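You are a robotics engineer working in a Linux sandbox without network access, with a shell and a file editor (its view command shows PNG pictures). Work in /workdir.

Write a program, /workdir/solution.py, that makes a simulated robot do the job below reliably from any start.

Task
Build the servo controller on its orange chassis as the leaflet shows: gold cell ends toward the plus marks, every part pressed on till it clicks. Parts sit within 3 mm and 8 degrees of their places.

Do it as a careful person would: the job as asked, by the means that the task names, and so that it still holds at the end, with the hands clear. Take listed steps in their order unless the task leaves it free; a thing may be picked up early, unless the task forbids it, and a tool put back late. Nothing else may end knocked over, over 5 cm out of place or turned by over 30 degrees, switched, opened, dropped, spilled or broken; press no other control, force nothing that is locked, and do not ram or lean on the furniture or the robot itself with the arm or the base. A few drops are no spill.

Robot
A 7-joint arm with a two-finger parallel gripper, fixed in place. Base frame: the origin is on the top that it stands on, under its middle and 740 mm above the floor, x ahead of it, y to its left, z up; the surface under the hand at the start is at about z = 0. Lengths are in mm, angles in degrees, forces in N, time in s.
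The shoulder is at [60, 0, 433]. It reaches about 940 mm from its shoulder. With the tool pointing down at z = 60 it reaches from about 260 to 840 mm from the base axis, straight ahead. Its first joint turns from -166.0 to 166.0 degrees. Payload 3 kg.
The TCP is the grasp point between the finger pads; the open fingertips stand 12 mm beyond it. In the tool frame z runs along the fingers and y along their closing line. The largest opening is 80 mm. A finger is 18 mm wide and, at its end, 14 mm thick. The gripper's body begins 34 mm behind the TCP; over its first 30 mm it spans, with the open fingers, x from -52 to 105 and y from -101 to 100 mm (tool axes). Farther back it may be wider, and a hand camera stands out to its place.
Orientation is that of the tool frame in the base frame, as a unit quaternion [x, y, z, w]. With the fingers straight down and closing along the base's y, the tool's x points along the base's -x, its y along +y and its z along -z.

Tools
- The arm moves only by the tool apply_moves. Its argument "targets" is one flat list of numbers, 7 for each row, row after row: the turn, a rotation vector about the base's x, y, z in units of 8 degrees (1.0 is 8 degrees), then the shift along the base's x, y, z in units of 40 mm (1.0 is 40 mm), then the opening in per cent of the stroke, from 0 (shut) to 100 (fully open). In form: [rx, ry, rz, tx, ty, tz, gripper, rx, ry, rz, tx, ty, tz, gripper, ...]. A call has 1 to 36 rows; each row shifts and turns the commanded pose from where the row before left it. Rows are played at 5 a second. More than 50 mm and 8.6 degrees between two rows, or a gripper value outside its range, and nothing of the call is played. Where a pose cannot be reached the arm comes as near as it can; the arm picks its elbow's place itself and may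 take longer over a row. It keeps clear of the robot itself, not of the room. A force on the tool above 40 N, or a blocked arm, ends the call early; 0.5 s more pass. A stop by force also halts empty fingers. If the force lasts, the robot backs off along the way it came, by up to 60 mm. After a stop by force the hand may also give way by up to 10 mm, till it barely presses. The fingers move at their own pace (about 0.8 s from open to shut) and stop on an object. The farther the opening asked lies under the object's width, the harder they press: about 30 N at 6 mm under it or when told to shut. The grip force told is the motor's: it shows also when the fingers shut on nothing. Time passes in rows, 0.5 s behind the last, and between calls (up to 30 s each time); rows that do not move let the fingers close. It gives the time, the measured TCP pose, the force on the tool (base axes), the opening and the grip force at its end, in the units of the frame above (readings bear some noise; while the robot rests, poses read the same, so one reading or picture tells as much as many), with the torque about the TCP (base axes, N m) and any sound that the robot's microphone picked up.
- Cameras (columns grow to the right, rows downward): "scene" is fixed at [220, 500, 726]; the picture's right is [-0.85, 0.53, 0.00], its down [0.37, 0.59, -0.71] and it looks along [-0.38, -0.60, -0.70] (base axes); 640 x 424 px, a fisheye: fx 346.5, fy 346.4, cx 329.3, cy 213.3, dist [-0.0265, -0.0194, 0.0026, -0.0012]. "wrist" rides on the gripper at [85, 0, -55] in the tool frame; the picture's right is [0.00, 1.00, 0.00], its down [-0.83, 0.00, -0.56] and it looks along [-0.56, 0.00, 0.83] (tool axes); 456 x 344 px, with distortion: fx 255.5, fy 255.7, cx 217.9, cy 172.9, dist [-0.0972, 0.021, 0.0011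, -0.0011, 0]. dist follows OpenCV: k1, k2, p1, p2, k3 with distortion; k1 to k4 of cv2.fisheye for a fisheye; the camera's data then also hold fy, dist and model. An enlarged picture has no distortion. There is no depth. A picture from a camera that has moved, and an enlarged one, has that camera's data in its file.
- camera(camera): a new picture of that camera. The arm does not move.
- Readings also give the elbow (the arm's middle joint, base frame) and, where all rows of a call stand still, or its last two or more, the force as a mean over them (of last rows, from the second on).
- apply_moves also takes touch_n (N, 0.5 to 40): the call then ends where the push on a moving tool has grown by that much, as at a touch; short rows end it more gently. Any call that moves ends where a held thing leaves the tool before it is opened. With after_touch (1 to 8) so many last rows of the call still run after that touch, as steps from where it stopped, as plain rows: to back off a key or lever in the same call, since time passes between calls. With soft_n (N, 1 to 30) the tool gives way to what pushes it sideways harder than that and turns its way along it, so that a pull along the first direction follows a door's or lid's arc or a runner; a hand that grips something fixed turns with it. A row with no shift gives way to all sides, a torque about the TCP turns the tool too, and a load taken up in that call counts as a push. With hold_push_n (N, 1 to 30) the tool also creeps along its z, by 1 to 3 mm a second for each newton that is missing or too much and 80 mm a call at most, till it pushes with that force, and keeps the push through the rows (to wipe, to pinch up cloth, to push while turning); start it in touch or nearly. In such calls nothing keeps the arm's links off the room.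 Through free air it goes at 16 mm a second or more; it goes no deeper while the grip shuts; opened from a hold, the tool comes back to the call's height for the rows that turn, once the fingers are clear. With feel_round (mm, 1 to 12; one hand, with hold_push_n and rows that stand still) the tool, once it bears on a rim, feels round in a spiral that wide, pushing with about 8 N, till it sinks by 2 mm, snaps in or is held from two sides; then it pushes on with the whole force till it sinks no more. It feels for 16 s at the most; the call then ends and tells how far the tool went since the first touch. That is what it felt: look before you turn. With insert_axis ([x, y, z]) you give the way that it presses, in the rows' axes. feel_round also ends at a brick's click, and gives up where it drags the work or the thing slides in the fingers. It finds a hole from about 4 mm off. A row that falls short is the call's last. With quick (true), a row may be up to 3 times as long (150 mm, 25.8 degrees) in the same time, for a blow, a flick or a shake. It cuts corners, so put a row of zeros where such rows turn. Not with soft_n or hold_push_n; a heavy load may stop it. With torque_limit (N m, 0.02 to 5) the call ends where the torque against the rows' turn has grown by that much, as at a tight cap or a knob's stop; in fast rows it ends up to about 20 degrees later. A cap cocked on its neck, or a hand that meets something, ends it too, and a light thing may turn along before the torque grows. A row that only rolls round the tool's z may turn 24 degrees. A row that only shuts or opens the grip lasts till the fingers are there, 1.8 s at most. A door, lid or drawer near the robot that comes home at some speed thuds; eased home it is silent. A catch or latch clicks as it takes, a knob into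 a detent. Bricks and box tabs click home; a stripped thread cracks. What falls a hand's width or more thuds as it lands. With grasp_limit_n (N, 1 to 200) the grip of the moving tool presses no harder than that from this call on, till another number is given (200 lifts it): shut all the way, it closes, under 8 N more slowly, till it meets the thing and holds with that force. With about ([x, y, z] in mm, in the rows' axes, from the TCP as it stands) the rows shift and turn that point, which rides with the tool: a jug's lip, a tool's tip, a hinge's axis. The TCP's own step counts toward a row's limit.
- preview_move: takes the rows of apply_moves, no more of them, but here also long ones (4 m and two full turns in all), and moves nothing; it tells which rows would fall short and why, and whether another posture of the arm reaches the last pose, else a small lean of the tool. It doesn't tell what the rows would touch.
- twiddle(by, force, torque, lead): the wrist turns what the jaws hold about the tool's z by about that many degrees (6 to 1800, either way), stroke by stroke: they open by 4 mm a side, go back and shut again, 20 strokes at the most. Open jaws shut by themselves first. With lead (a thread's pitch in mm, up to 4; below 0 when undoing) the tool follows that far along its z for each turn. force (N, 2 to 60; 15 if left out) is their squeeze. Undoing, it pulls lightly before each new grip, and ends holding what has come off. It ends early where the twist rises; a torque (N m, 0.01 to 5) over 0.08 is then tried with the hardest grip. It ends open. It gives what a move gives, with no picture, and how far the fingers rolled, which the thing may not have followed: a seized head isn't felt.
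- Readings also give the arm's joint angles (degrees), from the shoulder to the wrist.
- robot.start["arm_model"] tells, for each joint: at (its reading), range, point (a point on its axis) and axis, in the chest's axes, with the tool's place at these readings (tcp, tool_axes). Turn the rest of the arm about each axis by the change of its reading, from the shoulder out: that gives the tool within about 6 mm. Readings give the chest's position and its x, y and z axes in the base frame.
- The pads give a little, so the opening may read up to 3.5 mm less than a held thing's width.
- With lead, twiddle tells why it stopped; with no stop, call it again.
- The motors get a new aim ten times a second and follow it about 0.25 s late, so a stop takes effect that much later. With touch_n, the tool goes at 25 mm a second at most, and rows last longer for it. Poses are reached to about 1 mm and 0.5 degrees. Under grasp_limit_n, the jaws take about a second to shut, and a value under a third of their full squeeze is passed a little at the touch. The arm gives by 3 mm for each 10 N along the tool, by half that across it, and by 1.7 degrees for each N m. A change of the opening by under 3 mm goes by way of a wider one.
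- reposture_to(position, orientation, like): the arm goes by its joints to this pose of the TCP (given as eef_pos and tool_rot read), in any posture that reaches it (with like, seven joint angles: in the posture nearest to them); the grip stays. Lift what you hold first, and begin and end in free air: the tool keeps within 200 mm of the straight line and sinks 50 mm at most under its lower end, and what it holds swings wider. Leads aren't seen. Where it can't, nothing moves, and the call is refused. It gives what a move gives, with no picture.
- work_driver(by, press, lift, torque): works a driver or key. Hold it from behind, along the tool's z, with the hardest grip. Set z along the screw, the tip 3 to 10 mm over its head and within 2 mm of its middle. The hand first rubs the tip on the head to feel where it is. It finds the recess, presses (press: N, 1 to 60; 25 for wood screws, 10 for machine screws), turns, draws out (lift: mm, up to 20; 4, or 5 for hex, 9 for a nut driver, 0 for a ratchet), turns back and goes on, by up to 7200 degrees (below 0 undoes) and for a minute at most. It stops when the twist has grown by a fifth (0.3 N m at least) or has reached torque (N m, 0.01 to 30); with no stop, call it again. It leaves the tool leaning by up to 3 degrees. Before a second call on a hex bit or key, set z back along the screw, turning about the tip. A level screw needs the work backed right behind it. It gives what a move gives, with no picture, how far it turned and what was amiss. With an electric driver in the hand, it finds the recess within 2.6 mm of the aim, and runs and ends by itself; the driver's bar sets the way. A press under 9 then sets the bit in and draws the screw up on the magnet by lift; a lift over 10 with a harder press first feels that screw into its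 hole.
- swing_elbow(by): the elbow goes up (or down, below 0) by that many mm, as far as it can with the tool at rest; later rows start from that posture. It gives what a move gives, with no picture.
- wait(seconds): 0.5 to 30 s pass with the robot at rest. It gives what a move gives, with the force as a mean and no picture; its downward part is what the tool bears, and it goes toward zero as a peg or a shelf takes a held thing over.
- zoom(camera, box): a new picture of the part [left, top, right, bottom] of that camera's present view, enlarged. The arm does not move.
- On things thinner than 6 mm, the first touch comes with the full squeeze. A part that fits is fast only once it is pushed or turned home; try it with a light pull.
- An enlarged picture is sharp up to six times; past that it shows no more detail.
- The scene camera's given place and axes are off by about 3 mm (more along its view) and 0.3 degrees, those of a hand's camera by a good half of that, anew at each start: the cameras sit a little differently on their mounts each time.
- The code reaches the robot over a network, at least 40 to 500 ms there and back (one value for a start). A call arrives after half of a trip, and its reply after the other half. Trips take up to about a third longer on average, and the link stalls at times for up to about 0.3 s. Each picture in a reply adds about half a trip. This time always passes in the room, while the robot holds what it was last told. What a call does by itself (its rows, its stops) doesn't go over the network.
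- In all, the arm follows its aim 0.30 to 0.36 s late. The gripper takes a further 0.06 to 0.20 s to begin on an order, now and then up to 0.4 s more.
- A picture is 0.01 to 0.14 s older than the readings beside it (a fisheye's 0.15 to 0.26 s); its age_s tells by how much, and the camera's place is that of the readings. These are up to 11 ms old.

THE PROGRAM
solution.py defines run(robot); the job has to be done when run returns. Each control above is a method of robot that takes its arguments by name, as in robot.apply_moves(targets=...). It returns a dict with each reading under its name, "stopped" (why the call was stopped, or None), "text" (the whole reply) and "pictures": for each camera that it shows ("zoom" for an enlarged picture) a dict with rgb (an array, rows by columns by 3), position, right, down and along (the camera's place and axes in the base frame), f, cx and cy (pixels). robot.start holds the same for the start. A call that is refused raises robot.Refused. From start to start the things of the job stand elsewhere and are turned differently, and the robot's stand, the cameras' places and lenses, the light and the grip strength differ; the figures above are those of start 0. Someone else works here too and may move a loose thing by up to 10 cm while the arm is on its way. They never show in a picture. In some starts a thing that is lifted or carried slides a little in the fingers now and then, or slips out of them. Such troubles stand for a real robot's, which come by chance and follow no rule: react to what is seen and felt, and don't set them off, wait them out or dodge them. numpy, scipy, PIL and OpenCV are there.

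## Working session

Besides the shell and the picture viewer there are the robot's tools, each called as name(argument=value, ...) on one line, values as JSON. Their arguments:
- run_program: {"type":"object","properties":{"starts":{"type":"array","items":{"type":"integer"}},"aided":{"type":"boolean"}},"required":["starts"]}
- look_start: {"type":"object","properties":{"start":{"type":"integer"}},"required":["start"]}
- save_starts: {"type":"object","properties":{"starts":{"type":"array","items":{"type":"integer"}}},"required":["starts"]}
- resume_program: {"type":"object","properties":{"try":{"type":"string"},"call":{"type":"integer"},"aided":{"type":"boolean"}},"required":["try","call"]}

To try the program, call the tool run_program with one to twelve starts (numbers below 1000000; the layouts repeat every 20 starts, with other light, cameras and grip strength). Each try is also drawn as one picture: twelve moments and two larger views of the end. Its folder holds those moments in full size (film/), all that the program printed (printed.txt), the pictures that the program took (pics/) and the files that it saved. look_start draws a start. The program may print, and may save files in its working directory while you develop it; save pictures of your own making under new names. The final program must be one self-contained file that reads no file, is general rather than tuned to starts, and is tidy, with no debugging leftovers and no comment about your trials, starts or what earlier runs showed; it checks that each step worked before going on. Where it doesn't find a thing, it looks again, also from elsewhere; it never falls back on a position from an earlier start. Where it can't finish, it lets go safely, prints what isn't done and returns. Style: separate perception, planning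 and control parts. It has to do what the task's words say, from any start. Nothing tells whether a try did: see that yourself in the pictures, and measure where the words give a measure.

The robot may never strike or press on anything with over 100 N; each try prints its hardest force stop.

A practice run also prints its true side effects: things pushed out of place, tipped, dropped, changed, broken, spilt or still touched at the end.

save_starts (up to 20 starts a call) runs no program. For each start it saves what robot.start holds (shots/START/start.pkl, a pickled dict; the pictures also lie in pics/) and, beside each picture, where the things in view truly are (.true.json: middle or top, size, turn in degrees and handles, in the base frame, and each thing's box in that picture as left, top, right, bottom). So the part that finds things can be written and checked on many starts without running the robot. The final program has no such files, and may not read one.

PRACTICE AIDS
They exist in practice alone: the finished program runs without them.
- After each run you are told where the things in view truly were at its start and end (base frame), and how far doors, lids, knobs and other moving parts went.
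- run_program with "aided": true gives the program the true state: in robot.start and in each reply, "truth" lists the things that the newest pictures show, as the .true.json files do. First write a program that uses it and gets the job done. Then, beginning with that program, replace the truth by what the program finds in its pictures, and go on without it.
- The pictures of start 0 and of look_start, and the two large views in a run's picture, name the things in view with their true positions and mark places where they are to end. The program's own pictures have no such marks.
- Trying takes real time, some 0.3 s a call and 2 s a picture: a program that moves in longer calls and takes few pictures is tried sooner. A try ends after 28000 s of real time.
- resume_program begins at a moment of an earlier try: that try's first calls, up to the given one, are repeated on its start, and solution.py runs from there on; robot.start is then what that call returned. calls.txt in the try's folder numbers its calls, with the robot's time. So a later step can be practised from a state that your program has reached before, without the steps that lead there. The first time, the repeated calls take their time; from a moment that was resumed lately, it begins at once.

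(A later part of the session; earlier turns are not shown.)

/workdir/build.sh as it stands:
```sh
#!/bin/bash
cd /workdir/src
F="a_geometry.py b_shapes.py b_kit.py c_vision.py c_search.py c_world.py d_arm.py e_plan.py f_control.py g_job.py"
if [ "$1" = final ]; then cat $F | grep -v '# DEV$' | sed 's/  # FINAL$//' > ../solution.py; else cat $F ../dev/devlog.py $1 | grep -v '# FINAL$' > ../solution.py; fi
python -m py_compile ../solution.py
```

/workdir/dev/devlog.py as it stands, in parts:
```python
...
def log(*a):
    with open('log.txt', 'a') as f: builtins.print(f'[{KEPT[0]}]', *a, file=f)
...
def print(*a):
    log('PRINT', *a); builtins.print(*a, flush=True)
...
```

run_program(starts=[100,101,102,103,104,105,106,107,108,109,110,111], aided=true)

```text
start 100: the program ran to its end; ended at 991 s after 689 calls; force stops 0; side effects: none; picture: runs/060_start100/film.png
truly, at the start (base frame, mm): main board middle [320.0, 287.0, 26.0], turned -163.0 degrees; display module middle [423.0, 185.0, 9.0], turned 52.0 degrees; driver module middle [398.0, 68.0, 11.0], turned -120.0 degrees; relay middle [172.0, 147.0, 11.0], turned -2.0 degrees; fuse middle [424.0, 128.0, 10.0], turned 90.0 degrees; terminal block middle [243.0, 150.0, 10.0], turned 152.0 degrees; buzzer middle [340.0, -200.0, 9.0], turned -177.0 degrees; lithium cell middle [397.0, 7.0, 9.0], turned -137.0 degrees; lithium cell middle [374.0, -137.0, 9.0], turned 117.0 degrees; controller hood middle [369.0, -402.0, 29.0], turned 153.0 degrees; knob middle [131.0, -355.0, 9.0], turned 161.0 degrees; servo controller leaflet middle [586.0, -50.0, 133.0], turned -90.0 degrees
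truly, at the end (base frame, mm): main board middle [294.0, -50.0, 49.0], turned -90.0 degrees; display module middle [294.0, 10.0, 42.0], turned 90.0 degrees; driver module middle [294.0, -21.0, 43.0], turned -90.0 degrees; relay middle [294.0, -47.0, 44.0], turned -90.0 degrees; fuse middle [294.0, -69.0, 43.0], turned 90.0 degrees; terminal block middle [294.0, -91.0, 43.0], turned 90.0 degrees; controller hood middle [270.0, -50.0, 52.0], turned -90.0 degrees; knob middle [294.0, -117.0, 74.0], turned 112.0 degrees; cell rest middle [195.0, -230.0, 7.0], turned -90.0 degrees; servo controller leaflet middle [586.0, -50.0, 133.0], turned -90.0 degrees
truly, parts that move: lower arm link turns from -20 (shut) to 40 (open) degrees: 25 at the start, 25 to 25 on the way, 25 at the end
The servo controller is built.

start 101: the program ran to its end; ended at 1172 s after 716 calls; force stops 0; side effects: none; picture: runs/060_start101/film.png
truly, at the start (base frame, mm): main board middle [169.0, 344.0, 26.0], turned -50.0 degrees; display module middle [3.0, 244.0, 9.0], turned -16.0 degrees; driver module middle [97.0, 311.0, 11.0], turned 47.0 degrees; relay middle [278.0, 367.0, 11.0], turned 76.0 degrees; fuse middle [416.0, 214.0, 10.0], turned -9.0 degrees; terminal block middle [382.0, 163.0, 10.0], turned 54.0 degrees; buzzer middle [279.0, 223.0, 9.0], turned 18.0 degrees; lithium cell middle [518.0, -156.0, 9.0], turned 163.0 degrees; lithium cell middle [380.0, -286.0, 9.0], turned -124.0 degrees; controller hood middle [583.0, -33.0, 29.0], turned -34.0 degrees; knob middle [417.0, -18.0, 9.0], turned 145.0 degrees; servo controller leaflet middle [520.0, 308.0, 133.0], turned -45.0 degrees; counterweight middle [28.0, 488.0, 7.0],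 turned -45.0 degrees; joint servo middle [1.0, 398.0, 16.0], turned 141.0 degrees
truly, at the end (base frame, mm): main board middle [314.0, 102.0, 49.0], turned -45.0 degrees; display module middle [272.0, 144.0, 42.0], turned -45.0 degrees; driver module middle [293.0, 122.0, 43.0], turned -45.0 degrees; relay middle [312.0, 104.0, 44.0], turned 135.0 degrees; fuse middle [327.0, 88.0, 43.0], turned -45.0 degrees; terminal block middle [343.0, 73.0, 43.0], turned -45.0 degrees; controller hood middle [297.0, 85.0, 52.0], turned -45.0 degrees; knob middle [361.0, 54.0, 74.0], turned 140.0 degrees; cell rest middle [371.0, -95.0, 7.0], turned -45.0 degrees; servo controller leaflet middle [520.0, 308.0, 133.0], turned -45.0 degrees
The servo controller is built.

start 102: the program ran to its end; ended at 1138 s after 778 calls; force stops 1, the hardest at 40 N; side effects: none; picture: runs/060_start102/film.png
truly, at the start (base frame, mm): main board middle [416.0, 229.0, 26.0], turned -88.0 degrees; display module middle [407.0, -94.0, 9.0], turned -50.0 degrees; driver module middle [364.0, 110.0, 11.0], turned -164.0 degrees; relay middle [174.0, 218.0, 11.0], turned 125.0 degrees; fuse middle [416.0, 32.0, 10.0], turned -106.0 degrees; terminal block middle [257.0, 126.0, 10.0], turned -77.0 degrees; buzzer middle [220.0, 270.0, 9.0], turned -35.0 degrees; lithium cell middle [289.0, -206.0, 9.0], turned -83.0 degrees; lithium cell middle [144.0, -351.0, 9.0], turned 71.0 degrees; controller hood middle [379.0, -408.0, 29.0], turned -120.0 degrees; knob middle [371.0, -171.0, 9.0], turned -163.0 degrees; servo controller leaflet middle [596.0, -77.0, 133.0], turned -90.0 degrees
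truly, at the end (base frame, mm): main board middle [294.0, -50.0, 49.0], turned -90.0 degrees; display module middle [294.0, 10.0, 42.0], turned -90.0 degrees; driver module middle [294.0, -21.0, 43.0], turned 90.0 degrees; relay middle [294.0, -47.0, 44.0], turned -90.0 degrees; fuse middle [294.0, -69.0, 43.0], turned -90.0 degrees; terminal block middle [294.0, -91.0, 43.0], turned -90.0 degrees; controller hood middle [270.0, -50.0, 52.0], turned -90.0 degrees; knob middle [294.0, -117.0, 74.0], turned 100.0 degrees; cell rest middle [195.0, -230.0, 7.0], turned -90.0 degrees; servo controller leaflet middle [596.0, -77.0, 133.0], turned -90.0 degrees
truly, parts that move: lower arm link turns from -20 (shut) to 40 (open) degrees: 25 at the start, 25 to 25 on the way, 25 at the end
Trouble with the knob: the board has popped off under it.
The servo controller is built.

start 103: the program ran to its end; ended at 885 s after 657 calls; force stops 0; side effects: none; picture: runs/060_start103/film.png
truly, at the start (base frame, mm): main board middle [395.0, -149.0, 26.0], turned 38.0 degrees; display module middle [273.0, 50.0, 9.0], turned -63.0 degrees; driver module middle [381.0, 1.0, 11.0], turned -71.0 degrees; relay middle [324.0, -93.0, 11.0], turned -143.0 degrees; fuse middle [253.0, -62.0, 10.0], turned -128.0 degrees; terminal block middle [383.0, 60.0, 10.0], turned -40.0 degrees; buzzer middle [110.0, -335.0, 9.0], turned 100.0 degrees; lithium cell middle [170.0, -419.0, 9.0], turned -115.0 degrees; lithium cell middle [254.0, -264.0, 9.0], turned -129.0 degrees; controller hood middle [30.0, -521.0, 29.0], turned 9.0 degrees; knob middle [8.0, -350.0, 9.0], turned -146.0 degrees; servo controller leaflet middle [431.0, -406.0, 133.0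], turned -136.0 degrees
truly, at the end (base frame, mm): main board middle [208.0, -208.0, 49.0], turned -135.0 degrees; driver module middle [228.0, -187.0, 43.0], turned -135.0 degrees; relay middle [210.0, -206.0, 44.0], turned -135.0 degrees; fuse middle [194.0, -221.0, 43.0], turned 44.0 degrees; terminal block middle [179.0, -237.0, 43.0], turned -135.0 degrees; controller hood middle [191.0, -191.0, 52.0], turned -135.0 degrees; knob middle [160.0, -255.0, 74.0], turned 83.0 degrees; cell rest middle [11.0, -265.0, 7.0], turned -135.0 degrees; servo controller leaflet middle [431.0, -406.0, 133.0], turned -136.0 degrees
The servo controller is built.

start 104: the program ran to its end; ended at 905 s after 654 calls; force stops 0; side effects: none; picture: runs/060_start104/film.png
truly, at the start (base frame, mm): main board middle [399.0, 218.0, 26.0], turned 83.0 degrees; display module middle [267.0, 389.0, 9.0], turned 118.0 degrees; driver module middle [279.0, 262.0, 11.0], turned 41.0 degrees; relay middle [407.0, 107.0, 11.0], turned 21.0 degrees; fuse middle [249.0, 217.0, 10.0], turned 117.0 degrees; terminal block middle [408.0, -14.0, 10.0], turned -34.0 degrees; buzzer middle [140.0, 270.0, 9.0], turned 61.0 degrees; lithium cell middle [195.0, -284.0, 9.0], turned 91.0 degrees; lithium cell middle [452.0, -180.0, 9.0], turned -122.0 degrees; controller hood middle [344.0, -194.0, 29.0], turned -92.0 degrees; servo controller leaflet middle [597.0, 45.0, 133.0], turned -90.0 degrees; cell rest middle [195.0, -130.0, 7.0], turned -90.0 degrees
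truly, at the end (base frame, mm): main board middle [294.0, 50.0, 49.0], turned -90.0 degrees; display module middle [294.0, 110.0, 42.0], turned 90.0 degrees; driver module middle [294.0, 79.0, 43.0], turned 90.0 degrees; relay middle [294.0, 53.0, 44.0], turned 90.0 degrees; fuse middle [294.0, 31.0, 43.0], turned 90.0 degrees; terminal block middle [294.0, 9.0, 43.0], turned -90.0 degrees; controller hood middle [270.0, 50.0, 52.0], turned -90.0 degrees; knob middle [294.0, -17.0, 74.0], turned 116.0 degrees; cell rest middle [195.0, -130.0, 7.0], turned -90.0 degrees; servo controller leaflet middle [597.0, 45.0, 133.0], turned -90.0 degrees
truly, parts that move: lower arm link turns from -20 (shut) to 40 (open) degrees: 25 at the start, 25 to 25 on the way, 25 at the end
The servo controller is built.

start 105: the program ran to its end; ended at 1126 s after 732 calls; force stops 0; side effects: none; picture: runs/060_start105/film.png
truly, at the start (base frame, mm): main board middle [438.0, 452.0, 26.0], turned -20.0 degrees; display module middle [360.0, 217.0, 9.0], turned 171.0 degrees; driver module middle [281.0, 365.0, 11.0], turned -160.0 degrees; relay middle [176.0, 409.0, 11.0], turned -68.0 degrees; fuse middle [316.0, 316.0, 10.0], turned 115.0 degrees; terminal block middle [437.0, 215.0, 10.0], turned 91.0 degrees; buzzer middle [148.0, 327.0, 9.0], turned -115.0 degrees; lithium cell middle [429.0, 36.0, 9.0], turned -153.0 degrees; controller hood middle [329.0, -241.0, 29.0], turned 14.0 degrees; knob middle [371.0, 93.0, 9.0], turned -108.0 degrees; thumb nut middle [200.0, 565.0, 7.0], turned -90.0 degrees; joint servo middle [282.0, 580.0, 16.0], turned 96.0 degrees; index pin middle [195.0, 635.0, 33.0], turned -90.0 degrees;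 pin stand middle [195.0, 635.0, 11.0], turned -90.0 degrees; joint servo middle [278.0, 645.0, 16.0], turned -84.0 degrees; counterweight middle [365.0, 625.0, 7.0], turned -90.0 degrees
truly, at the end (base frame, mm): main board middle [294.0, 150.0, 49.0], turned -90.0 degrees; display module middle [294.0, 210.0, 42.0], turned -90.0 degrees; driver module middle [294.0, 179.0, 43.0], turned -90.0 degrees; relay middle [294.0, 153.0, 44.0], turned -90.0 degrees; fuse middle [294.0, 131.0, 43.0], turned 90.0 degrees; terminal block middle [294.0, 109.0, 43.0], turned -90.0 degrees; controller hood middle [270.0, 150.0, 52.0], turned -90.0 degrees; knob middle [294.0, 83.0, 74.0], turned -169.0 degrees; cell rest middle [195.0, -30.0, 7.0], turned -90.0 degrees; servo controller leaflet middle [595.0, 161.0, 133.0], turned -91.0 degrees
The servo controller is built.

start 106: the program ran to its end; ended at 975 s after 699 calls; force stops 0; side effects: none; picture: runs/060_start106/film.png
truly, at the start (base frame, mm): main board middle [431.0, 469.0, 26.0], turned -74.0 degrees; display module middle [216.0, 440.0, 9.0], turned 162.0 degrees; driver module middle [323.0, 461.0, 11.0], turned 90.0 degrees; relay middle [330.0, 399.0, 11.0], turned -95.0 degrees; fuse middle [257.0, 617.0, 10.0], turned 91.0 degrees; terminal block middle [365.0, 129.0, 10.0], turned 160.0 degrees; buzzer middle [234.0, 543.0, 9.0], turned 86.0 degrees; lithium cell middle [240.0, -15.0, 9.0], turned 25.0 degrees; lithium cell middle [390.0, 296.0, 9.0], turned -69.0 degrees; controller hood middle [383.0, -44.0, 29.0], turned -78.0 degrees; knob middle [236.0, -97.0, 9.0], turned 50.0 degrees; thumb nut middle [200.0, 665.0, 7.0], turned -90.0 degrees; joint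 servo middle [282.0, 680.0, 16.0], turned 96.0 degrees; index pin middle [195.0, 735.0, 33.0], turned -90.0 degrees; pin stand middle [195.0, 735.0, 11.0], turned -90.0 degrees; joint servo middle [278.0, 745.0, 16.0], turned -84.0 degrees
truly, at the end (base frame, mm): main board middle [294.0, 250.0, 49.0], turned -90.0 degrees; display module middle [294.0, 310.0, 42.0], turned -90.0 degrees; driver module middle [294.0, 279.0, 43.0], turned 90.0 degrees; relay middle [294.0, 253.0, 44.0], turned -90.0 degrees; fuse middle [294.0, 231.0, 43.0], turned 90.0 degrees; terminal block middle [294.0, 209.0, 43.0], turned -90.0 degrees; controller hood middle [270.0, 250.0, 52.0], turned -90.0 degrees; knob middle [294.0, 183.0, 74.0], turned -43.0 degrees; cell rest middle [195.0, 70.0, 7.0], turned -90.0 degrees; servo controller leaflet middle [595.0, 306.0, 133.0], turned -90.0 degrees
The servo controller is built.

start 107: the program ran to its end; ended at 1106 s after 764 calls; force stops 0; side effects: none; picture: runs/060_start107/film.png
truly, at the start (base frame, mm): main board middle [215.0, 298.0, 26.0], turned 31.0 degrees; display module middle [161.0, 90.0, 9.0], turned -137.0 degrees; driver module middle [266.0, 132.0, 11.0], turned 168.0 degrees; relay middle [372.0, 271.0, 11.0], turned -107.0 degrees; fuse middle [235.0, 94.0, 10.0], turned -57.0 degrees; terminal block middle [296.0, 223.0, 10.0], turned 132.0 degrees; buzzer middle [202.0, 168.0, 9.0], turned 48.0 degrees; lithium cell middle [590.0, -61.0, 9.0], turned 165.0 degrees; lithium cell middle [350.0, -133.0, 13.0], turned 150.0 degrees; controller hood middle [597.0, -267.0, 29.0], turned 153.0 degrees; knob middle [507.0, 38.0, 9.0], turned -23.0 degrees; servo controller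 leaflet middle [591.0, 237.0, 133.0], turned -45.0 degrees; cell rest middle [338.0, -154.0, 7.0], turned -30.0 degrees
truly, at the end (base frame, mm): main board middle [385.0, 31.0, 49.0], turned -45.0 degrees; display module middle [342.0, 74.0, 42.0], turned 135.0 degrees; driver module middle [364.0, 52.0, 43.0], turned 135.0 degrees; relay middle [383.0, 33.0, 44.0], turned 135.0 degrees; fuse middle [398.0, 18.0, 43.0], turned -45.0 degrees; terminal block middle [414.0, 2.0, 43.0], turned 135.0 degrees; controller hood middle [368.0, 14.0, 52.0], turned -45.0 degrees; knob middle [432.0, -16.0, 74.0], turned -45.0 degrees; cell rest middle [338.0, -154.0, 7.0], turned -30.0 degrees; servo controller leaflet middle [591.0, 237.0, 133.0], turned -45.0 degrees
truly, parts that move: lower arm link turns from -20 (shut) to 40 (open) degrees: 25 at the start, 25 to 25 on the way, 25 at the end; forearm link turns from -30 (shut) to 45 (open) degrees: 25 at the start, 25 to 25 on the way, 25 at the end
Trouble with the display module: the arm was stopped: the held thing left the tool; the commanded pose is now the measured one.
The display module is no longer in the fingers.
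The servo controller is built.

start 108: the program ran to its end; ended at 1181 s after 809 calls; force stops 0; side effects: none; picture: runs/060_start108/film.png
truly, at the start (base frame, mm): main board middle [400.0, 363.0, 26.0], turned -99.0 degrees; display module middle [368.0, 211.0, 9.0], turned 99.0 degrees; driver module middle [248.0, 417.0, 11.0], turned -125.0 degrees; relay middle [90.0, 366.0, 11.0], turned -115.0 degrees; fuse middle [526.0, 439.0, 10.0], turned -12.0 degrees; terminal block middle [413.0, 240.0, 10.0], turned 88.0 degrees; buzzer middle [166.0, 435.0, 9.0], turned -29.0 degrees; lithium cell middle [283.0, -28.0, 9.0], turned -82.0 degrees; lithium cell middle [188.0, -141.0, 9.0], turned 74.0 degrees; controller hood middle [428.0, -140.0, 29.0], turned 172.0 degrees; knob middle [442.0, 34.0, 9.0], turned -48.0 degrees; servo controller leaflet middle [587.0, 171.0, 133.0], turned -92.0 degrees; cell rest middle [195.0, -30.0, 7.0], turned -90.0 degrees
truly, at the end (base frame, mm): main board middle [294.0, 150.0, 49.0], turned -90.0 degrees; display module middle [294.0, 210.0, 42.0], turned 90.0 degrees; driver module middle [294.0, 179.0, 43.0], turned -90.0 degrees; relay middle [294.0, 153.0, 44.0], turned -90.0 degrees; fuse middle [294.0, 131.0, 43.0], turned 90.0 degrees; terminal block middle [294.0, 109.0, 43.0], turned 90.0 degrees; controller hood middle [270.0, 150.0, 52.0], turned -90.0 degrees; knob middle [294.0, 83.0, 74.0], turned -147.0 degrees; cell rest middle [195.0, -30.0, 7.0], turned -90.0 degrees; servo controller leaflet middle [587.0, 171.0, 133.0], turned -92.0 degrees
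truly, parts that move: forearm link turns from -30 (shut) to 45 (open) degrees: 25 at the start, 25 to 25 on the way, 25 at the end; lower arm link turns from -20 (shut) to 40 (open) degrees: 25 at the start, 25 to 25 on the way, 25 at the end
The main board is not where it was.
Trouble with the first cell: the arm was stopped: the held thing left the tool; the commanded pose is now the measured one.
The first cell is no longer in the fingers.
The servo controller is built.

start 109: the program ran to its end; ended at 1016 s after 678 calls; force stops 0; side effects: none; picture: runs/060_start109/film.png
truly, at the start (base frame, mm): main board middle [593.0, 6.0, 26.0], turned -141.0 degrees; display module middle [313.0, 199.0, 9.0], turned -154.0 degrees; driver module middle [535.0, 123.0, 11.0], turned 77.0 degrees; relay middle [474.0, -162.0, 11.0], turned 158.0 degrees; fuse middle [387.0, 16.0, 10.0], turned 125.0 degrees; terminal block middle [466.0, -37.0, 10.0], turned -8.0 degrees; buzzer middle [288.0, 124.0, 9.0], turned 138.0 degrees; lithium cell middle [40.0, -256.0, 9.0], turned 49.0 degrees; lithium cell middle [366.0, -217.0, 9.0], turned 16.0 degrees; controller hood middle [175.0, -302.0, 29.0], turned -136.0 degrees; knob middle [288.0, -339.0, 9.0], turned 23.0 degrees; servo controller leaflet middle [535.0, -310.0, 133.0], turned -136.0 degrees; cell rest middle [117.0, -159.0, 7.0], turned -135.0 degrees
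truly, at the end (base frame, mm): main board middle [314.0, -102.0, 49.0], turned -135.0 degrees; display module middle [356.0, -59.0, 42.0], turned -135.0 degrees; driver module middle [334.0, -81.0, 43.0], turned -135.0 degrees; relay middle [316.0, -100.0, 44.0], turned 45.0 degrees; fuse middle [300.0, -115.0, 43.0], turned 46.0 degrees; terminal block middle [285.0, -131.0, 43.0], turned -135.0 degrees; controller hood middle [297.0, -85.0, 52.0], turned -135.0 degrees; knob middle [267.0, -149.0, 74.0], turned -53.0 degrees; cell rest middle [117.0, -159.0, 7.0], turned -135.0 degrees; servo controller leaflet middle [535.0, -310.0, 133.0], turned -136.0 degrees
The servo controller is built.

start 110: the program ran to its end; ended at 1023 s after 732 calls; force stops 0; side effects: none; picture: runs/060_start110/film.png
truly, at the start (base frame, mm): main board middle [214.0, 331.0, 26.0], turned 165.0 degrees; display module middle [424.0, 202.0, 9.0], turned -79.0 degrees; driver module middle [365.0, -16.0, 11.0], turned -76.0 degrees; relay middle [344.0, 231.0, 11.0], turned -50.0 degrees; terminal block middle [405.0, 47.0, 10.0], turned -168.0 degrees; buzzer middle [433.0, 90.0, 9.0], turned 89.0 degrees; lithium cell middle [408.0, -81.0, 9.0], turned 171.0 degrees; controller hood middle [373.0, -251.0, 29.0], turned 63.0 degrees; servo controller leaflet middle [586.0, 50.0, 133.0], turned -90.0 degrees; cell rest middle [195.0, -130.0, 7.0], turned -90.0 degrees
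truly, at the end (base frame, mm): main board middle [294.0, 50.0, 49.0], turned -90.0 degrees; display module middle [294.0, 110.0, 42.0], turned 90.0 degrees; driver module middle [294.0, 79.0, 43.0], turned 90.0 degrees; relay middle [294.0, 53.0, 44.0], turned -90.0 degrees; fuse middle [294.0, 31.0, 43.0], turned 90.0 degrees; terminal block middle [294.0, 9.0, 43.0], turned 90.0 degrees; controller hood middle [270.0, 50.0, 52.0], turned -90.0 degrees; knob middle [294.0, -17.0, 74.0], turned 102.0 degrees; cell rest middle [195.0, -130.0, 7.0], turned -90.0 degrees; servo controller leaflet middle [586.0, 50.0, 133.0], turned -90.0 degrees
truly, parts that move: lower arm link turns from -20 (shut) to 40 (open) degrees: 25 at the start, 25 to 25 on the way, 25 at the end; arm turret turns from -135 (shut) to 45 (open) degrees: -90 at the start, -90 to -90 on the way, -90 at the end; forearm link turns from -30 (shut) to 45 (open) degrees: 25 at the start, 25 to 25 on the way, 25 at the end
The servo controller is built.

start 111: the program ran to its end; ended at 1254 s after 753 calls; force stops 0; side effects: none; picture: runs/060_start111/film.png
truly, at the start (base frame, mm): main board middle [412.0, -173.0, 26.0], turned 59.0 degrees; display module middle [695.0, 46.0, 9.0], turned 14.0 degrees; driver module middle [394.0, 220.0, 11.0], turned -88.0 degrees; relay middle [321.0, 222.0, 11.0], turned 20.0 degrees; fuse middle [569.0, 1.0, 10.0], turned 75.0 degrees; terminal block middle [478.0, 134.0, 10.0], turned 6.0 degrees; buzzer middle [507.0, 94.0, 9.0], turned 105.0 degrees; lithium cell middle [98.0, -255.0, 9.0], turned 118.0 degrees; lithium cell middle [281.0, -145.0, 9.0], turned -129.0 degrees; controller hood middle [209.0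, -363.0, 29.0], turned -142.0 degrees; knob middle [175.0, -219.0, 9.0], turned -160.0 degrees; servo controller leaflet middle [591.0, -238.0, 133.0], turned -135.0 degrees; cell rest middle [187.0, -88.0, 7.0], turned -135.0 degrees
truly, at the end (base frame, mm): main board middle [385.0, -31.0, 49.0], turned -135.0 degrees; display module middle [427.0, 11.0, 42.0], turned 45.0 degrees; driver module middle [405.0, -11.0, 43.0], turned -135.0 degrees; relay middle [387.0, -29.0, 44.0], turned -135.0 degrees; fuse middle [371.0, -45.0, 43.0], turned 45.0 degrees; terminal block middle [356.0, -60.0, 43.0], turned 45.0 degrees; controller hood middle [368.0, -14.0, 52.0], turned -135.0 degrees; knob middle [337.0, -78.0, 74.0], turned 71.0 degrees; cell rest middle [187.0, -88.0, 7.0], turned -135.0 degrees; servo controller leaflet middle [591.0, -238.0, 133.0], turned -135.0 degrees
Trouble with the main board: the arm was stopped: the held thing left the tool; the commanded pose is now the measured one.
The main board is no longer in the fingers.
Trouble with the main board: the arm was stopped on its way.
The main board is no longer in the fingers.
The servo controller is built.
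```

```bash
cd /workdir; grep -c 'pop' runs/060_*/log.txt | tr '\n' ' '; echo; grep -h CHECK runs/060_*/log.txt | cut -c1-220 | head -12; awk '/== hood/{p=1} p' runs/060_start102/log.txt | grep -v -E 'hover|   z |DEV|seat |CHECK' | cut -c1-200; grep -B3 -A3 '40 N' runs/060_start102/log.txt | cut -c1-220
```

```text
runs/060_start100/log.txt:0 runs/060_start101/log.txt:0 runs/060_start102/log.txt:2 runs/060_start103/log.txt:0 runs/060_start104/log.txt:0 runs/060_start105/log.txt:0 runs/060_start106/log.txt:1 runs/060_start107/log.txt:0 runs/060_start108/log.txt:0 runs/060_start109/log.txt:0 runs/060_start110/log.txt:0 runs/060_start111/log.txt:0 
[125] CHECK (0.  0.  0.5) (0.1 0.  0.3) ( 0.1  0.  -0.4) (0.  0.  0.1) (-0.   0.   0.1) (-0.1  0.3 -0. ) ( 0.   0.1 -0.4) ( 0.1  0.  -1. ) (-0.1  0.  -0. )
[136] CHECK (0.1 0.2 0.5) ( 0.5 -0.2  0.4) (-0.4 -0.3 -0.4) (0.2 0.1 0.2) (-0.4 -0.3  0.2) (-0.2  0.4  0. ) (-0.4 -0.2 -0.4) (0.5 0.  0. ) (-0.1 -0.5  0. )
[161] CHECK (-0.2 -0.1  0.6) (-0.  -0.1  0.4) (-0.1 -0.1 -0.3) (-0.2 -0.1  0.2) (-0.3 -0.1  0.2) (-0.3  0.2  0.1) (-0.2  0.1 -0.3) (-0.  -0.   0.1) (-0.4 -0.   0.1)
[128] CHECK ( 0.1 -0.1  0.1) (-0.2  0.4 -0.1) (-0.4  0.4 -0.8) (-0.  -0.2 -0.3) (-0.5  0.4 -0.3) ( 0.2  0.2 -0.4) (-0.2  0.4 -0.8) ( 0.  -0.5 -0.4) ( 0.4  0.2 -0.4)
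[128] CHECK (-0.  -0.3  0.6) ( 0.1 -0.3  0.4) ( 0.1 -0.3 -0.3) (-0.  -0.3  0.2) (-0.1 -0.3  0.2) (-0.1  0.   0.1) (-0.  -0.1 -0.3) ( 0.1 -0.2 -0.9) (-0.1 -0.2  0.1)
[163] CHECK (0.  0.1 0.5) (-0.   0.1  0.4) ( 0.   0.1 -0.4) (0.  0.1 0.2) (0.1 0.1 0.2) (0.1 0.4 0. ) ( 0.  -0.  -0.4) (-0.  -0.1 -1. ) ( 0.1 -0.1  0. )
[137] CHECK (0.1 0.  0.3) (0.1 0.  0.1) ( 0.1  0.  -0.6) ( 0.1  0.  -0.1) ( 0.1  0.  -0.1) ( 0.1  0.3 -0.2) ( 0.1  0.  -0.6) ( 0.1 -0.1 -1.2) ( 0.1 -0.1 -0.2)
[183] CHECK ( 0.3 -0.   0.3) (-0.4  0.5  0.2) (-0.2  0.4 -0.6) ( 0.4 -0.2 -0. ) (-0.1  0.4 -0. ) ( 0.1  0.2 -0.2) (-0.1  0.5 -0.6) (-0.3 -0.4 -1.2) ( 0.3  0.2 -0.2)
[182] CHECK (-0.  -0.1  0.3) ( 0.  -0.1  0.2) ( 0.  -0.1 -0.6) ( 0.  -0.1 -0. ) (-0.  -0.1 -0. ) (-0.   0.2 -0.2) (-0.  -0.1 -0.6) ( 0.  -0.2 -0.2) (-0.  -0.2 -0.2)
[119] CHECK ( 0.1 -0.1  0.5) (-0.3  0.4  0.3) (-0.4  0.4 -0.4) ( 0.  -0.3  0.1) (-0.4  0.3  0.1) ( 0.3  0.  -0. ) (-0.3  0.2 -0.4) (-0.1  0.4 -1. ) ( 0.4 -0.1 -0. )
[138] CHECK (-0.  -0.1  0.4) (-0.1 -0.1  0.2) (-0.1 -0.1 -0.5) (-0.  -0.1  0. ) (-0.  -0.1  0. ) (-0.   0.2 -0.1) (-0.  -0.2 -0.5) (-0.1 -0.3 -0.1) (-0.  -0.3 -0.1)
[155] CHECK (0.5 0.1 0. ) (-0.  -0.2 -0.1) (-0.1 -0.3 -0.9) ( 0.4  0.  -0.3) (-0.1 -0.5 -0.3) ( 0.7  0.3 -0.5) ( 0.  -0.5 -0.9) ( 0.1 -0.3 -0.5) (-0.2  0.1 -0.5)
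[159] == hood  cpu 37 call 602
[167]   shut 13.9 [0.8 0.1 0.4] [ 0.2 -0.2 -0. ] [0. 0. 0.] 0.65 T[-0.3  0.4  0. ] yaw 0.1 tilt 0 in tool [16.1 -5.  54.9] 0.0
[167]   in    [-0.5 -0.2 -2.9] [0.  0.6 0.9]
[167]     call 658 snap stopped in row 3: the force on the tool passed its limit at 40 N (the readings are from after the st [1.1 1.7 7. ]
[167]     short 658 [0.5 0.6 1.2] [1.1 1.7 7. ] [ 0.   0.  -0.9] [0. 0. 0.] [  7.5  24.2  -4.9 158.3 140.4   3.2  87.5] 
[167]   press hood [0.5 0.6 0.7] [1.1 1.7 7. ] 1
[167] == knob  cpu 40 call 659
[173]   shut 16.9 [ 0.1  0.  -0.3] [0.1 0.  0. ] [ 0.  -0.1 -0. ] 0.93 T[-0.1  0.4 -0.5] yaw 0.0 tilt 0 in tool [-0.7  0.  16.3] 112.7
[173]   in    [-0.1  0.1 -6.2] [-1.6 -0.3 -0.7]
[173]     call 694 pop None [-0.4 -0.2 -0. ]
[173] PRINT Trouble with the knob: the board has popped off under it.
[179]   shut 17.3 [0.9 0.2 0.6] [-0.3  0.2 -0. ] [ 0. -0. -0.] 0.79 T[-0.5  0.2  0.4] yaw 0.0 tilt 0 in tool [-0.1  0.  16.4] 180.0
[179]   drawn [ 0.   0.1 -0.1] 1
[179]  park at [ 260. -328.] lean 0
[179]     call 717 None stopped in row 9: the force on the tool changed by as much as was asked; the commanded pose now lies [0.4 0.3 0.1]
[179]     call 730 snap None [0.  0.7 6.6]
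[179]    force before/after 2.4 [0.  0.7 6.6] z 8.3
[179]   press main board [-0.3 -0.2  1.3] [0.  0.7 6.6] 1
[185]   shut 17.3 [-0.3 -0.6 -1.3] [ 0.2 -0.1 -0. ] [ 0. -0. -0.] 0.93 T[-0.1  0.1 -0.5] yaw 0.0 tilt 0 in tool [-0.2  0.  14.6] -135.1
[185]   in    [ 0.1 -0.4 -6.3] [-0.1  0.4 -0.2]
[185]     call 774 snap None [-0.2  0.2  0.1]
[185]    force before/after 0.8 [-0.2  0.2  0.1] z 7.6
[185]   press knob [0.9 0.1 0.6] [-0.2  0.2  0.1] 1
[185] PRINT The servo controller is built.
[167]  seat 27 [-84.  32.  57. 153. 154. -21.  86.] centred by [ 0. -0.  0.]
[167]   in    [-0.5 -0.2 -2.9] [0.  0.6 0.9]
[167] DEV [-28.1  12.5  25.5 159.9 148.3 -10.2  73. ] [-32.8  12.4  33.8 162.2 136.9 -10.2  87.7]
[167]     call 658 snap stopped in row 3: the force on the tool passed its limit at 40 N (the readings are from after the st [1.1 1.7 7. ]
[167]     short 658 [0.5 0.6 1.2] [1.1 1.7 7. ] [ 0.   0.  -0.9] [0. 0. 0.] [  7.5  24.2  -4.9 158.3 140.4   3.2  87.5] 
[167]   press hood [0.5 0.6 0.7] [1.1 1.7 7. ] 1
[167] == knob  cpu 40 call 659
```

```bash
cd /workdir; for r in runs/060_*; do awk '/== knob/{p=1} p && /  in  /{printf "%s | ", $0} p && /touch/{printf "T "} p && /force before/{printf "%s", $0} END{print ""}' $r/log.txt | cut -c1-200; done; grep -c touch runs/060_*/log.txt | tr '\n' ' '
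```

```text
[137]   in    [-0.1 -0.1 -6.3] [ 0.  -0.   0.1] | [137]    force before/after 0.1 [0.7 0.7 1.5] z 7.7
[148]   in    [-1.7  0.5 -6.6] [-0.7 -1.3 -0.1] | [148]    force before/after 2.6 [-0.  -0.5  1.8] z 7.3
[173]   in    [-0.1  0.1 -6.2] [-1.6 -0.3 -0.7] | [179]    force before/after 2.4 [0.  0.7 6.6] z 8.3[185]   in    [ 0.1 -0.4 -6.3] [-0.1  0.4 -0.2] | [185]    force before/after 0.8 [-0.2  0.2  0.1] 
[140]   in    [ 0.2 -0.6 -6.4] [-0.2  0.3 -0. ] | [140]    force before/after 0.1 [0.9 0.8 1.6] z 7.5
[140]   in    [-0.1  0.  -6.1] [-0.3 -0.1 -0.2] | [140]    force before/after 0.0 [0.1 0.  0.3] z 7.6
[175]   in    [-1.1  0.4 -6.4] [ 0.1 -0.1  0. ] | [175]    force before/after 0.0 [0. 0. 0.] z 7.5
[149]   in    [ 0.  -0.1 -6.7] [-1.1 -0.  -0.5] | [149]    force before/after 2.0 [-0.1  0.   1. ] z 7.2
[195]   in    [-1.3 -0.3 -6.7] [ 0.2  0.1 -0.1] | [195]    force before/after 0.2 [-0.  -0.4  1.2] z 7.2
[194]   in    [ 0.5 -0.2 -6.9] [-1.  -0.  -0.4] | [194]    force before/after 1.2 [ 0.1 -0.2  3.1] z 7.3
[131]   in    [-0.3 -0.  -6.1] [-0.4 -0.2  0.2] | [131]    force before/after 1.0 [0.3 0.1 0.5] z 7.6
[150]   in    [-0.2  0.1 -6.4] [ 0.2 -0.1  0.2] | [150]    force before/after 2.2 [-0.1 -0.   0.9] z 7.2
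[167]   in    [ 0.  0. -6.] [-0.3 -0.1 -0.1] | [167]    force before/after -0.3 [ 0.  -0.1  0.2] z 7.1
runs/060_start100/log.txt:0 runs/060_start101/log.txt:1 runs/060_start102/log.txt:2 runs/060_start103/log.txt:1 runs/060_start104/log.txt:0 runs/060_start105/log.txt:0 runs/060_start106/log.txt:0 runs/060_start107/log.txt:0 runs/060_start108/log.txt:1 runs/060_start109/log.txt:1 runs/060_start110/log.txt:2 runs/060_start111/log.txt:1 
```

```bash
cd /workdir; cat > dev/st3.py <<'E'
import re, sys, glob, numpy as np, collections
np.set_printoptions(suppress=True, precision=2, linewidth=200)
D = collections.defaultdict(list); S = collections.defaultdict(list); TO = collections.defaultdict(list); PR = collections.defaultdict(list)
vec = lambda s: np.array(s.split(), float)
for f in sorted(sum((glob.glob(f'/workdir/runs/{g}/log.txt') for g in sys.argv[1:]), [])):
    name = None
    for l in open(f):
        m = re.search(r'== (\w+)', l)
        if m: name = m.group(1)
        m = re.search(r'  in    \[(.*?)\] \[(.*?)\]', l)
        if m: D[name].append(np.r_[vec(m.group(1)), vec(m.group(2))])
        m = re.search(r'  touch \[(.*?)\] \[(.*?)\]', l)
        if m: TO[name].append(np.r_[vec(m.group(1)), vec(m.group(2))])
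        m = re.search(r'  shut .* T\[(.*?)\].*tilt 0', l)
        if m: S[name].append(vec(m.group(1)))
for n in D:
    d, s = np.array(D[n]), np.array(S[n]).reshape(-1, 3)
    print(f'{n:9s} n={len(d)} touches {len(TO[n])} F mean', d[:, 3:].mean(0), 'sd', d[:, 3:].std(0), 'fx<-.8', (d[:, 3] < -0.8).sum(), 'fx>.8', (d[:, 3] > 0.8).sum(), '| T mean', s.mean(0), 'sd', s.std(0))
E
python dev/st3.py '059_*' '060_*'; echo; python dev/st3.py '04[2-5]_*'; grep -h -B2 -A4 'pop' runs/060_start106/log.txt | cut -c1-170
```

```text
main      n=18 touches 0 F mean [-0.1  -0.21 -0.18] sd [0.55 0.58 1.32] fx<-.8 1 fx>.8 1 | T mean [ 0.17  0.08 -0.39] sd [0.39 0.24 0.21]
display   n=18 touches 1 F mean [-0.41 -0.04 -0.26] sd [0.77 0.42 0.75] fx<-.8 3 fx>.8 0 | T mean [ 0.18  0.05 -0.28] sd [0.43 0.34 0.23]
driver    n=18 touches 3 F mean [-0.22 -0.03  0.01] sd [0.58 0.34 0.28] fx<-.8 1 fx>.8 0 | T mean [ 0.15 -0.06 -0.52] sd [0.45 0.3  0.16]
relay     n=18 touches 0 F mean [-0.34 -0.04 -0.12] sd [0.64 0.39 0.27] fx<-.8 4 fx>.8 0 | T mean [ 0.17  0.12 -0.05] sd [0.48 0.34 0.24]
fuse      n=18 touches 0 F mean [-0.09  0.07 -0.04] sd [0.66 0.44 0.31] fx<-.8 4 fx>.8 1 | T mean [ 0.36 -0.02 -0.08] sd [0.42 0.3  0.15]
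terminal  n=18 touches 5 F mean [-0.48  0.17 -0.13] sd [0.85 0.34 0.26] fx<-.8 3 fx>.8 0 | T mean [ 0.44 -0.    0.02] sd [0.49 0.31 0.22]
buzzer    n=18 touches 0 F mean [ 0.1  -0.14 -0.16] sd [0.21 0.27 0.35] fx<-.8 0 fx>.8 0 | T mean [-0.07 -0.01  0.48] sd [0.36 0.32 0.16]
first     n=18 touches 0 F mean [-0.04 -0.22 -0.19] sd [0.28 1.26 0.75] fx<-.8 0 fx>.8 0 | T mean [-0.07  0.    0.04] sd [0.71 0.33 0.22]
second    n=18 touches 0 F mean [-0.01 -0.78 -0.96] sd [0.42 1.   1.56] fx<-.8 1 fx>.8 0 | T mean [-0.03  0.11  0.09] sd [0.53 0.31 0.26]
hood      n=18 touches 1 F mean [-0.01  0.19  0.48] sd [0.76 0.69 1.71] fx<-.8 2 fx>.8 3 | T mean [-0.09  0.02  0.1 ] sd [0.37 0.3  0.18]
knob      n=25 touches 0 F mean [-0.23 -0.12 -0.02] sd [0.44 0.36 0.26] fx<-.8 3 fx>.8 0 | T mean [ 0.11 -0.02 -0.27] sd [0.36 0.39 0.29]

main      n=32 touches 21 F mean [-0.93 -0.23 -0.76] sd [1.47 0.79 1.78] fx<-.8 14 fx>.8 1 | T mean [ 0.47 -0.11 -0.43] sd [0.53 0.29 0.25]
display   n=32 touches 8 F mean [-0.81 -0.12 -0.17] sd [1.07 0.61 0.33] fx<-.8 11 fx>.8 0 | T mean [ 0.63 -0.04 -0.54] sd [0.52 0.43 0.31]
driver    n=31 touches 7 F mean [-0.53 -0.09 -0.12] sd [0.99 0.26 0.56] fx<-.8 6 fx>.8 0 | T mean [ 0.45  0.04 -0.5 ] sd [0.39 0.29 0.24]
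relay     n=31 touches 45 F mean [-1.32 -0.26 -0.65] sd [1.5  0.61 1.02] fx<-.8 12 fx>.8 0 | T mean [ 1.   -0.01 -0.37] sd [0.61 0.33 0.36]
fuse      n=31 touches 14 F mean [-1.41  0.1  -0.31] sd [1.25 0.82 0.56] fx<-.8 17 fx>.8 0 | T mean [ 0.85  0.02 -0.41] sd [0.45 0.28 0.31]
terminal  n=31 touches 57 F mean [-1.22  0.04 -0.39] sd [1.18 0.45 0.64] fx<-.8 17 fx>.8 0 | T mean [ 1.14 -0.03 -0.28] sd [0.57 0.28 0.28]
buzzer    n=31 touches 0 F mean [-0.48  0.04 -0.51] sd [0.52 0.29 0.7 ] fx<-.8 7 fx>.8 0 | T mean [0.97 0.05 0.09] sd [0.37 0.34 0.26]
first     n=30 touches 6 F mean [ 0.23 -0.93 -0.48] sd [0.94 2.25 1.46] fx<-.8 1 fx>.8 3 | T mean [-0.12 -0.01  0.09] sd [0.53 0.29 0.3 ]
second    n=31 touches 1 F mean [ 0.04 -1.   -0.19] sd [0.55 1.28 0.43] fx<-.8 0 fx>.8 2 | T mean [-0.57 -0.02  0.28] sd [2.38 0.34 1.07]
hood      n=30 touches 0 F mean [0.07 0.06 0.41] sd [1.21 0.39 2.24] fx<-.8 1 fx>.8 1 | T mean [0.08 0.05 0.09] sd [0.47 0.31 0.23]
knob      n=30 touches 3 F mean [-0.88 -0.08 -0.3 ] sd [1.13 0.73 0.45] fx<-.8 11 fx>.8 0 | T mean [ 0.69  0.06 -0.58] sd [0.79 0.33 0.4 ]
[87]  seat 7 [ 40.  18.   9. 155. -20.   7. -22.] centred by [-0. -0. -0.]
[87]   in    [ 0.3 -0.2 -2.6] [-2.1 -0.5 -0.3]
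[87]     call 231 snap, pop None [-0.2 -1.6  4.5]
[87]    force before/after 2.2 [-0.2 -1.6  4.5] z 7.1
[87]   press display module [-0.4 -1.   0.1] [-0.2 -1.6  4.5] 1
[87]     call 240 snap None [-0.6  1.2  3.5]
[87]    force before/after -0.0 [-0.6  1.2  3.5] z 7.6
```

```bash
cd /workdir; for r in runs/059_* runs/060_* runs/045_start92; do awk -v r=$r '/== hood/{p=1} /== knob/{p=0} p && /  in  |force before|press hood|short|snap/{sub(/^\[[0-9]+\] +/,""); printf "%s | ", substr($0,1,62)} END{print ""}' $r/log.txt; done | cut -c1-230; sed -n 650,662p runs/060_start102/calls.txt
```

```text
call 684 snap None [-0.1  1.2  4. ] | force before/after 4.6 [-0.1  1.2  4. ] z 1.5 | in    [-0.5  0.1 -4. ] [-1.2  0.1 -4. ] | 
in    [-0.  -0.5 -2.4] [1.1 0.3 1.1] | call 668 snap None [-0.2  1.7  4.3] | force before/after 2.2 [-0.2  1.7  4.3] z 7.5 | press hood [ 0.6 -0.2  0.5] [-0.2  1.7  4.3] 1 | 
in    [-0.7  0.2 -2.6] [ 0.5 -0.5  1. ] | call 750 snap None [-0.1  1.   4.2] | force before/after 3.5 [-0.1  1.   4.2] z 7.2 | press hood [ 0.5 -0.2  0.2] [-0.1  1.   4.2] 1 | 
in    [-0.1  0.1 -1.8] [-0.3 -0.1  1.1] | call 644 snap None [ 0.1 -0.1  3.5] | force before/after 2.3 [ 0.1 -0.1  3.5] z 7.7 | press hood [-0.5 -0.4  0.7] [ 0.1 -0.1  3.5] 1 | 
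in    [ 0.3 -0.3 -1.9] [-0.1 -0.3  1.6] | call 630 snap None [0.  0.2 3.1] | force before/after 2.9 [0.  0.2 3.1] z 7.1 | press hood [ 0.8 -0.1  0.1] [0.  0.2 3.1] 1 | 
in    [-0.7 -0.3 -2.8] [0.2 0.2 1.1] | call 615 snap None [ 0.8 -1.   4.5] | force before/after 2.9 [ 0.8 -1.   4.5] z 7.7 | press hood [0.3 0.4 0.7] [ 0.8 -1.   4.5] 1 | 
in    [-1.2  0.  -2.7] [ 0.2 -0.1  1.6] | call 641 snap None [-0.9 -0.4  3.6] | force before/after 3.1 [-0.9 -0.4  3.6] z 7.4 | press hood [ 1.  -0.1  0.4] [-0.9 -0.4  3.6] 1 | 
in    [ 0.   0.5 -2.1] [-0.2 -0.1  1.1] | call 663 snap None [-0.5  0.   7.5] | force before/after 3.1 [-0.5  0.   7.5] z 7.3 | press hood [-0.   0.3  0.3] [-0.5  0.   7.5] 1 | 
in    [-0.5 -0.2 -2.9] [0.  0.6 0.9] | call 658 snap stopped in row 3: the force on the tool passed i | short 658 [0.5 0.6 1.2] [1.1 1.7 7. ] [ 0.   0.  -0.9] [0. 0.  | press hood [0.5 0.6 0.7] [1.1 1.7 7. ] 1 | 
in    [ 0.1  0.1 -2.8] [0.2 0.1 1.5] | call 609 snap None [-0.4 -0.4  3.9] | force before/after 3.2 [-0.4 -0.4  3.9] z 7.1 | press hood [0.1 0.5 0.1] [-0.4 -0.4  3.9] 1 | 
in    [ 0.5 -0.7 -2.2] [-0.5  0.6  1.2] | call 605 snap None [ 0.3 -0.7  4.4] | force before/after 2.8 [ 0.3 -0.7  4.4] z 7.6 | press hood [ 0.3 -0.2  0.6] [ 0.3 -0.7  4.4] 1 | 
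call 676 snap None [1.2 1.1 4. ] | force before/after 4.1 [1.2 1.1 4. ] z 3.1 | in    [ 0.2  0.  -5.6] [ 1.1  1.2 -4. ] | 
in    [ 0.8 -0.  -2.6] [-2.   0.6  0.9] | call 653 snap None [-0.2 -0.   4.1] | force before/after 3.1 [-0.2 -0.   4.1] z 7.3 | press hood [0.1 0.2 0.3] [-0.2 -0.   4.1] 1 | 
in    [-0.3 -0.1 -2.7] [-0.  -0.2  1.3] | call 716 snap None [-0.2 -0.3  3.4] | force before/after 2.3 [-0.2 -0.3  3.4] z 7.2 | press hood [0.7 0.1 0.2] [-0.2 -0.3  3.4] 1 | 
call 752 snap None [2.2 1.3 1.4] | force before/after 3.6 [2.2 1.3 1.4] z 2.6 | in    [-0.1 -0.1 -5.1] [ 1.3  2.2 -1.4] | 
in    [ 0.4 -0.1 -2. ] [0.1 0.1 1.4] | call 630 snap None [ 0.  -0.2  4.1] | force before/after 3.2 [ 0.  -0.2  4.1] z 7.4 | press hood [ 0.1 -0.1  0.4] [ 0.  -0.2  4.1] 1 | 
in    [ 0.5 -0.1 -2.7] [-0.4  0.   1.4] | call 682 snap None [-0.1  0.9  4. ] | force before/after 2.7 [-0.1  0.9  4. ] z 7.2 | press hood [-0.1 -0.3  0.2] [-0.1  0.9  4. ] 1 | 
in    [ 0.1  0.7 -2.9] [-0.1 -1.2  0.9] | call 706 snap None [0.3 0.  3.5] | force before/after 2.8 [0.3 0.  3.5] z 7.1 | press hood [0.4 0.1 0.1] [0.3 0.  3.5] 1 | 
in    [ 0.2  0.2 -3. ] [0.1 0.  1.3] | call 678 snap stopped in row 3: the force on the tool passed i | short [ 0.3 -0.7  0.8] [1.  1.9 8. ] | press hood [ 0.3 -0.7  0.3] [1.  1.9 8. ] 1 | 
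650 933.0 s apply_moves
651 935.6 s reposture_to
652 938.3 s apply_moves
653 941.5 s apply_moves
654 943.0 s apply_moves
655 944.4 s apply_moves
656 945.8 s apply_moves
657 947.3 s apply_moves
658 948.5 s apply_moves
659 950.0 s apply_moves
660 954.0 s reposture_to
661 956.3 s reposture_to
662 957.5 s reposture_to
```

```bash
cd /workdir; ./build.sh final; awk 'length>120{print FILENAME": "FNR": "length}' solution.py; wc -l solution.py; python -m pyflakes solution.py 2>&1 | head; grep -n -E 'log\(|DEV|keep\(|truth|open\(|sys\.' solution.py; cp solution.py final_v1.py; ./build.sh
```

```text
solution.py: 209: 134
2069 solution.py
python3.13: No module named pyflakes
399:# Coloured classes as (direction, tolerance, least strength) in the plane of log(red / green), log(blue / green).
407:    """Per pixel, log(red / green), log(blue / green) and the brightness."""
409:    return np.log(level[..., 0] / level[..., 1]), np.log(level[..., 2] / level[..., 1]), level.max(-1)
```

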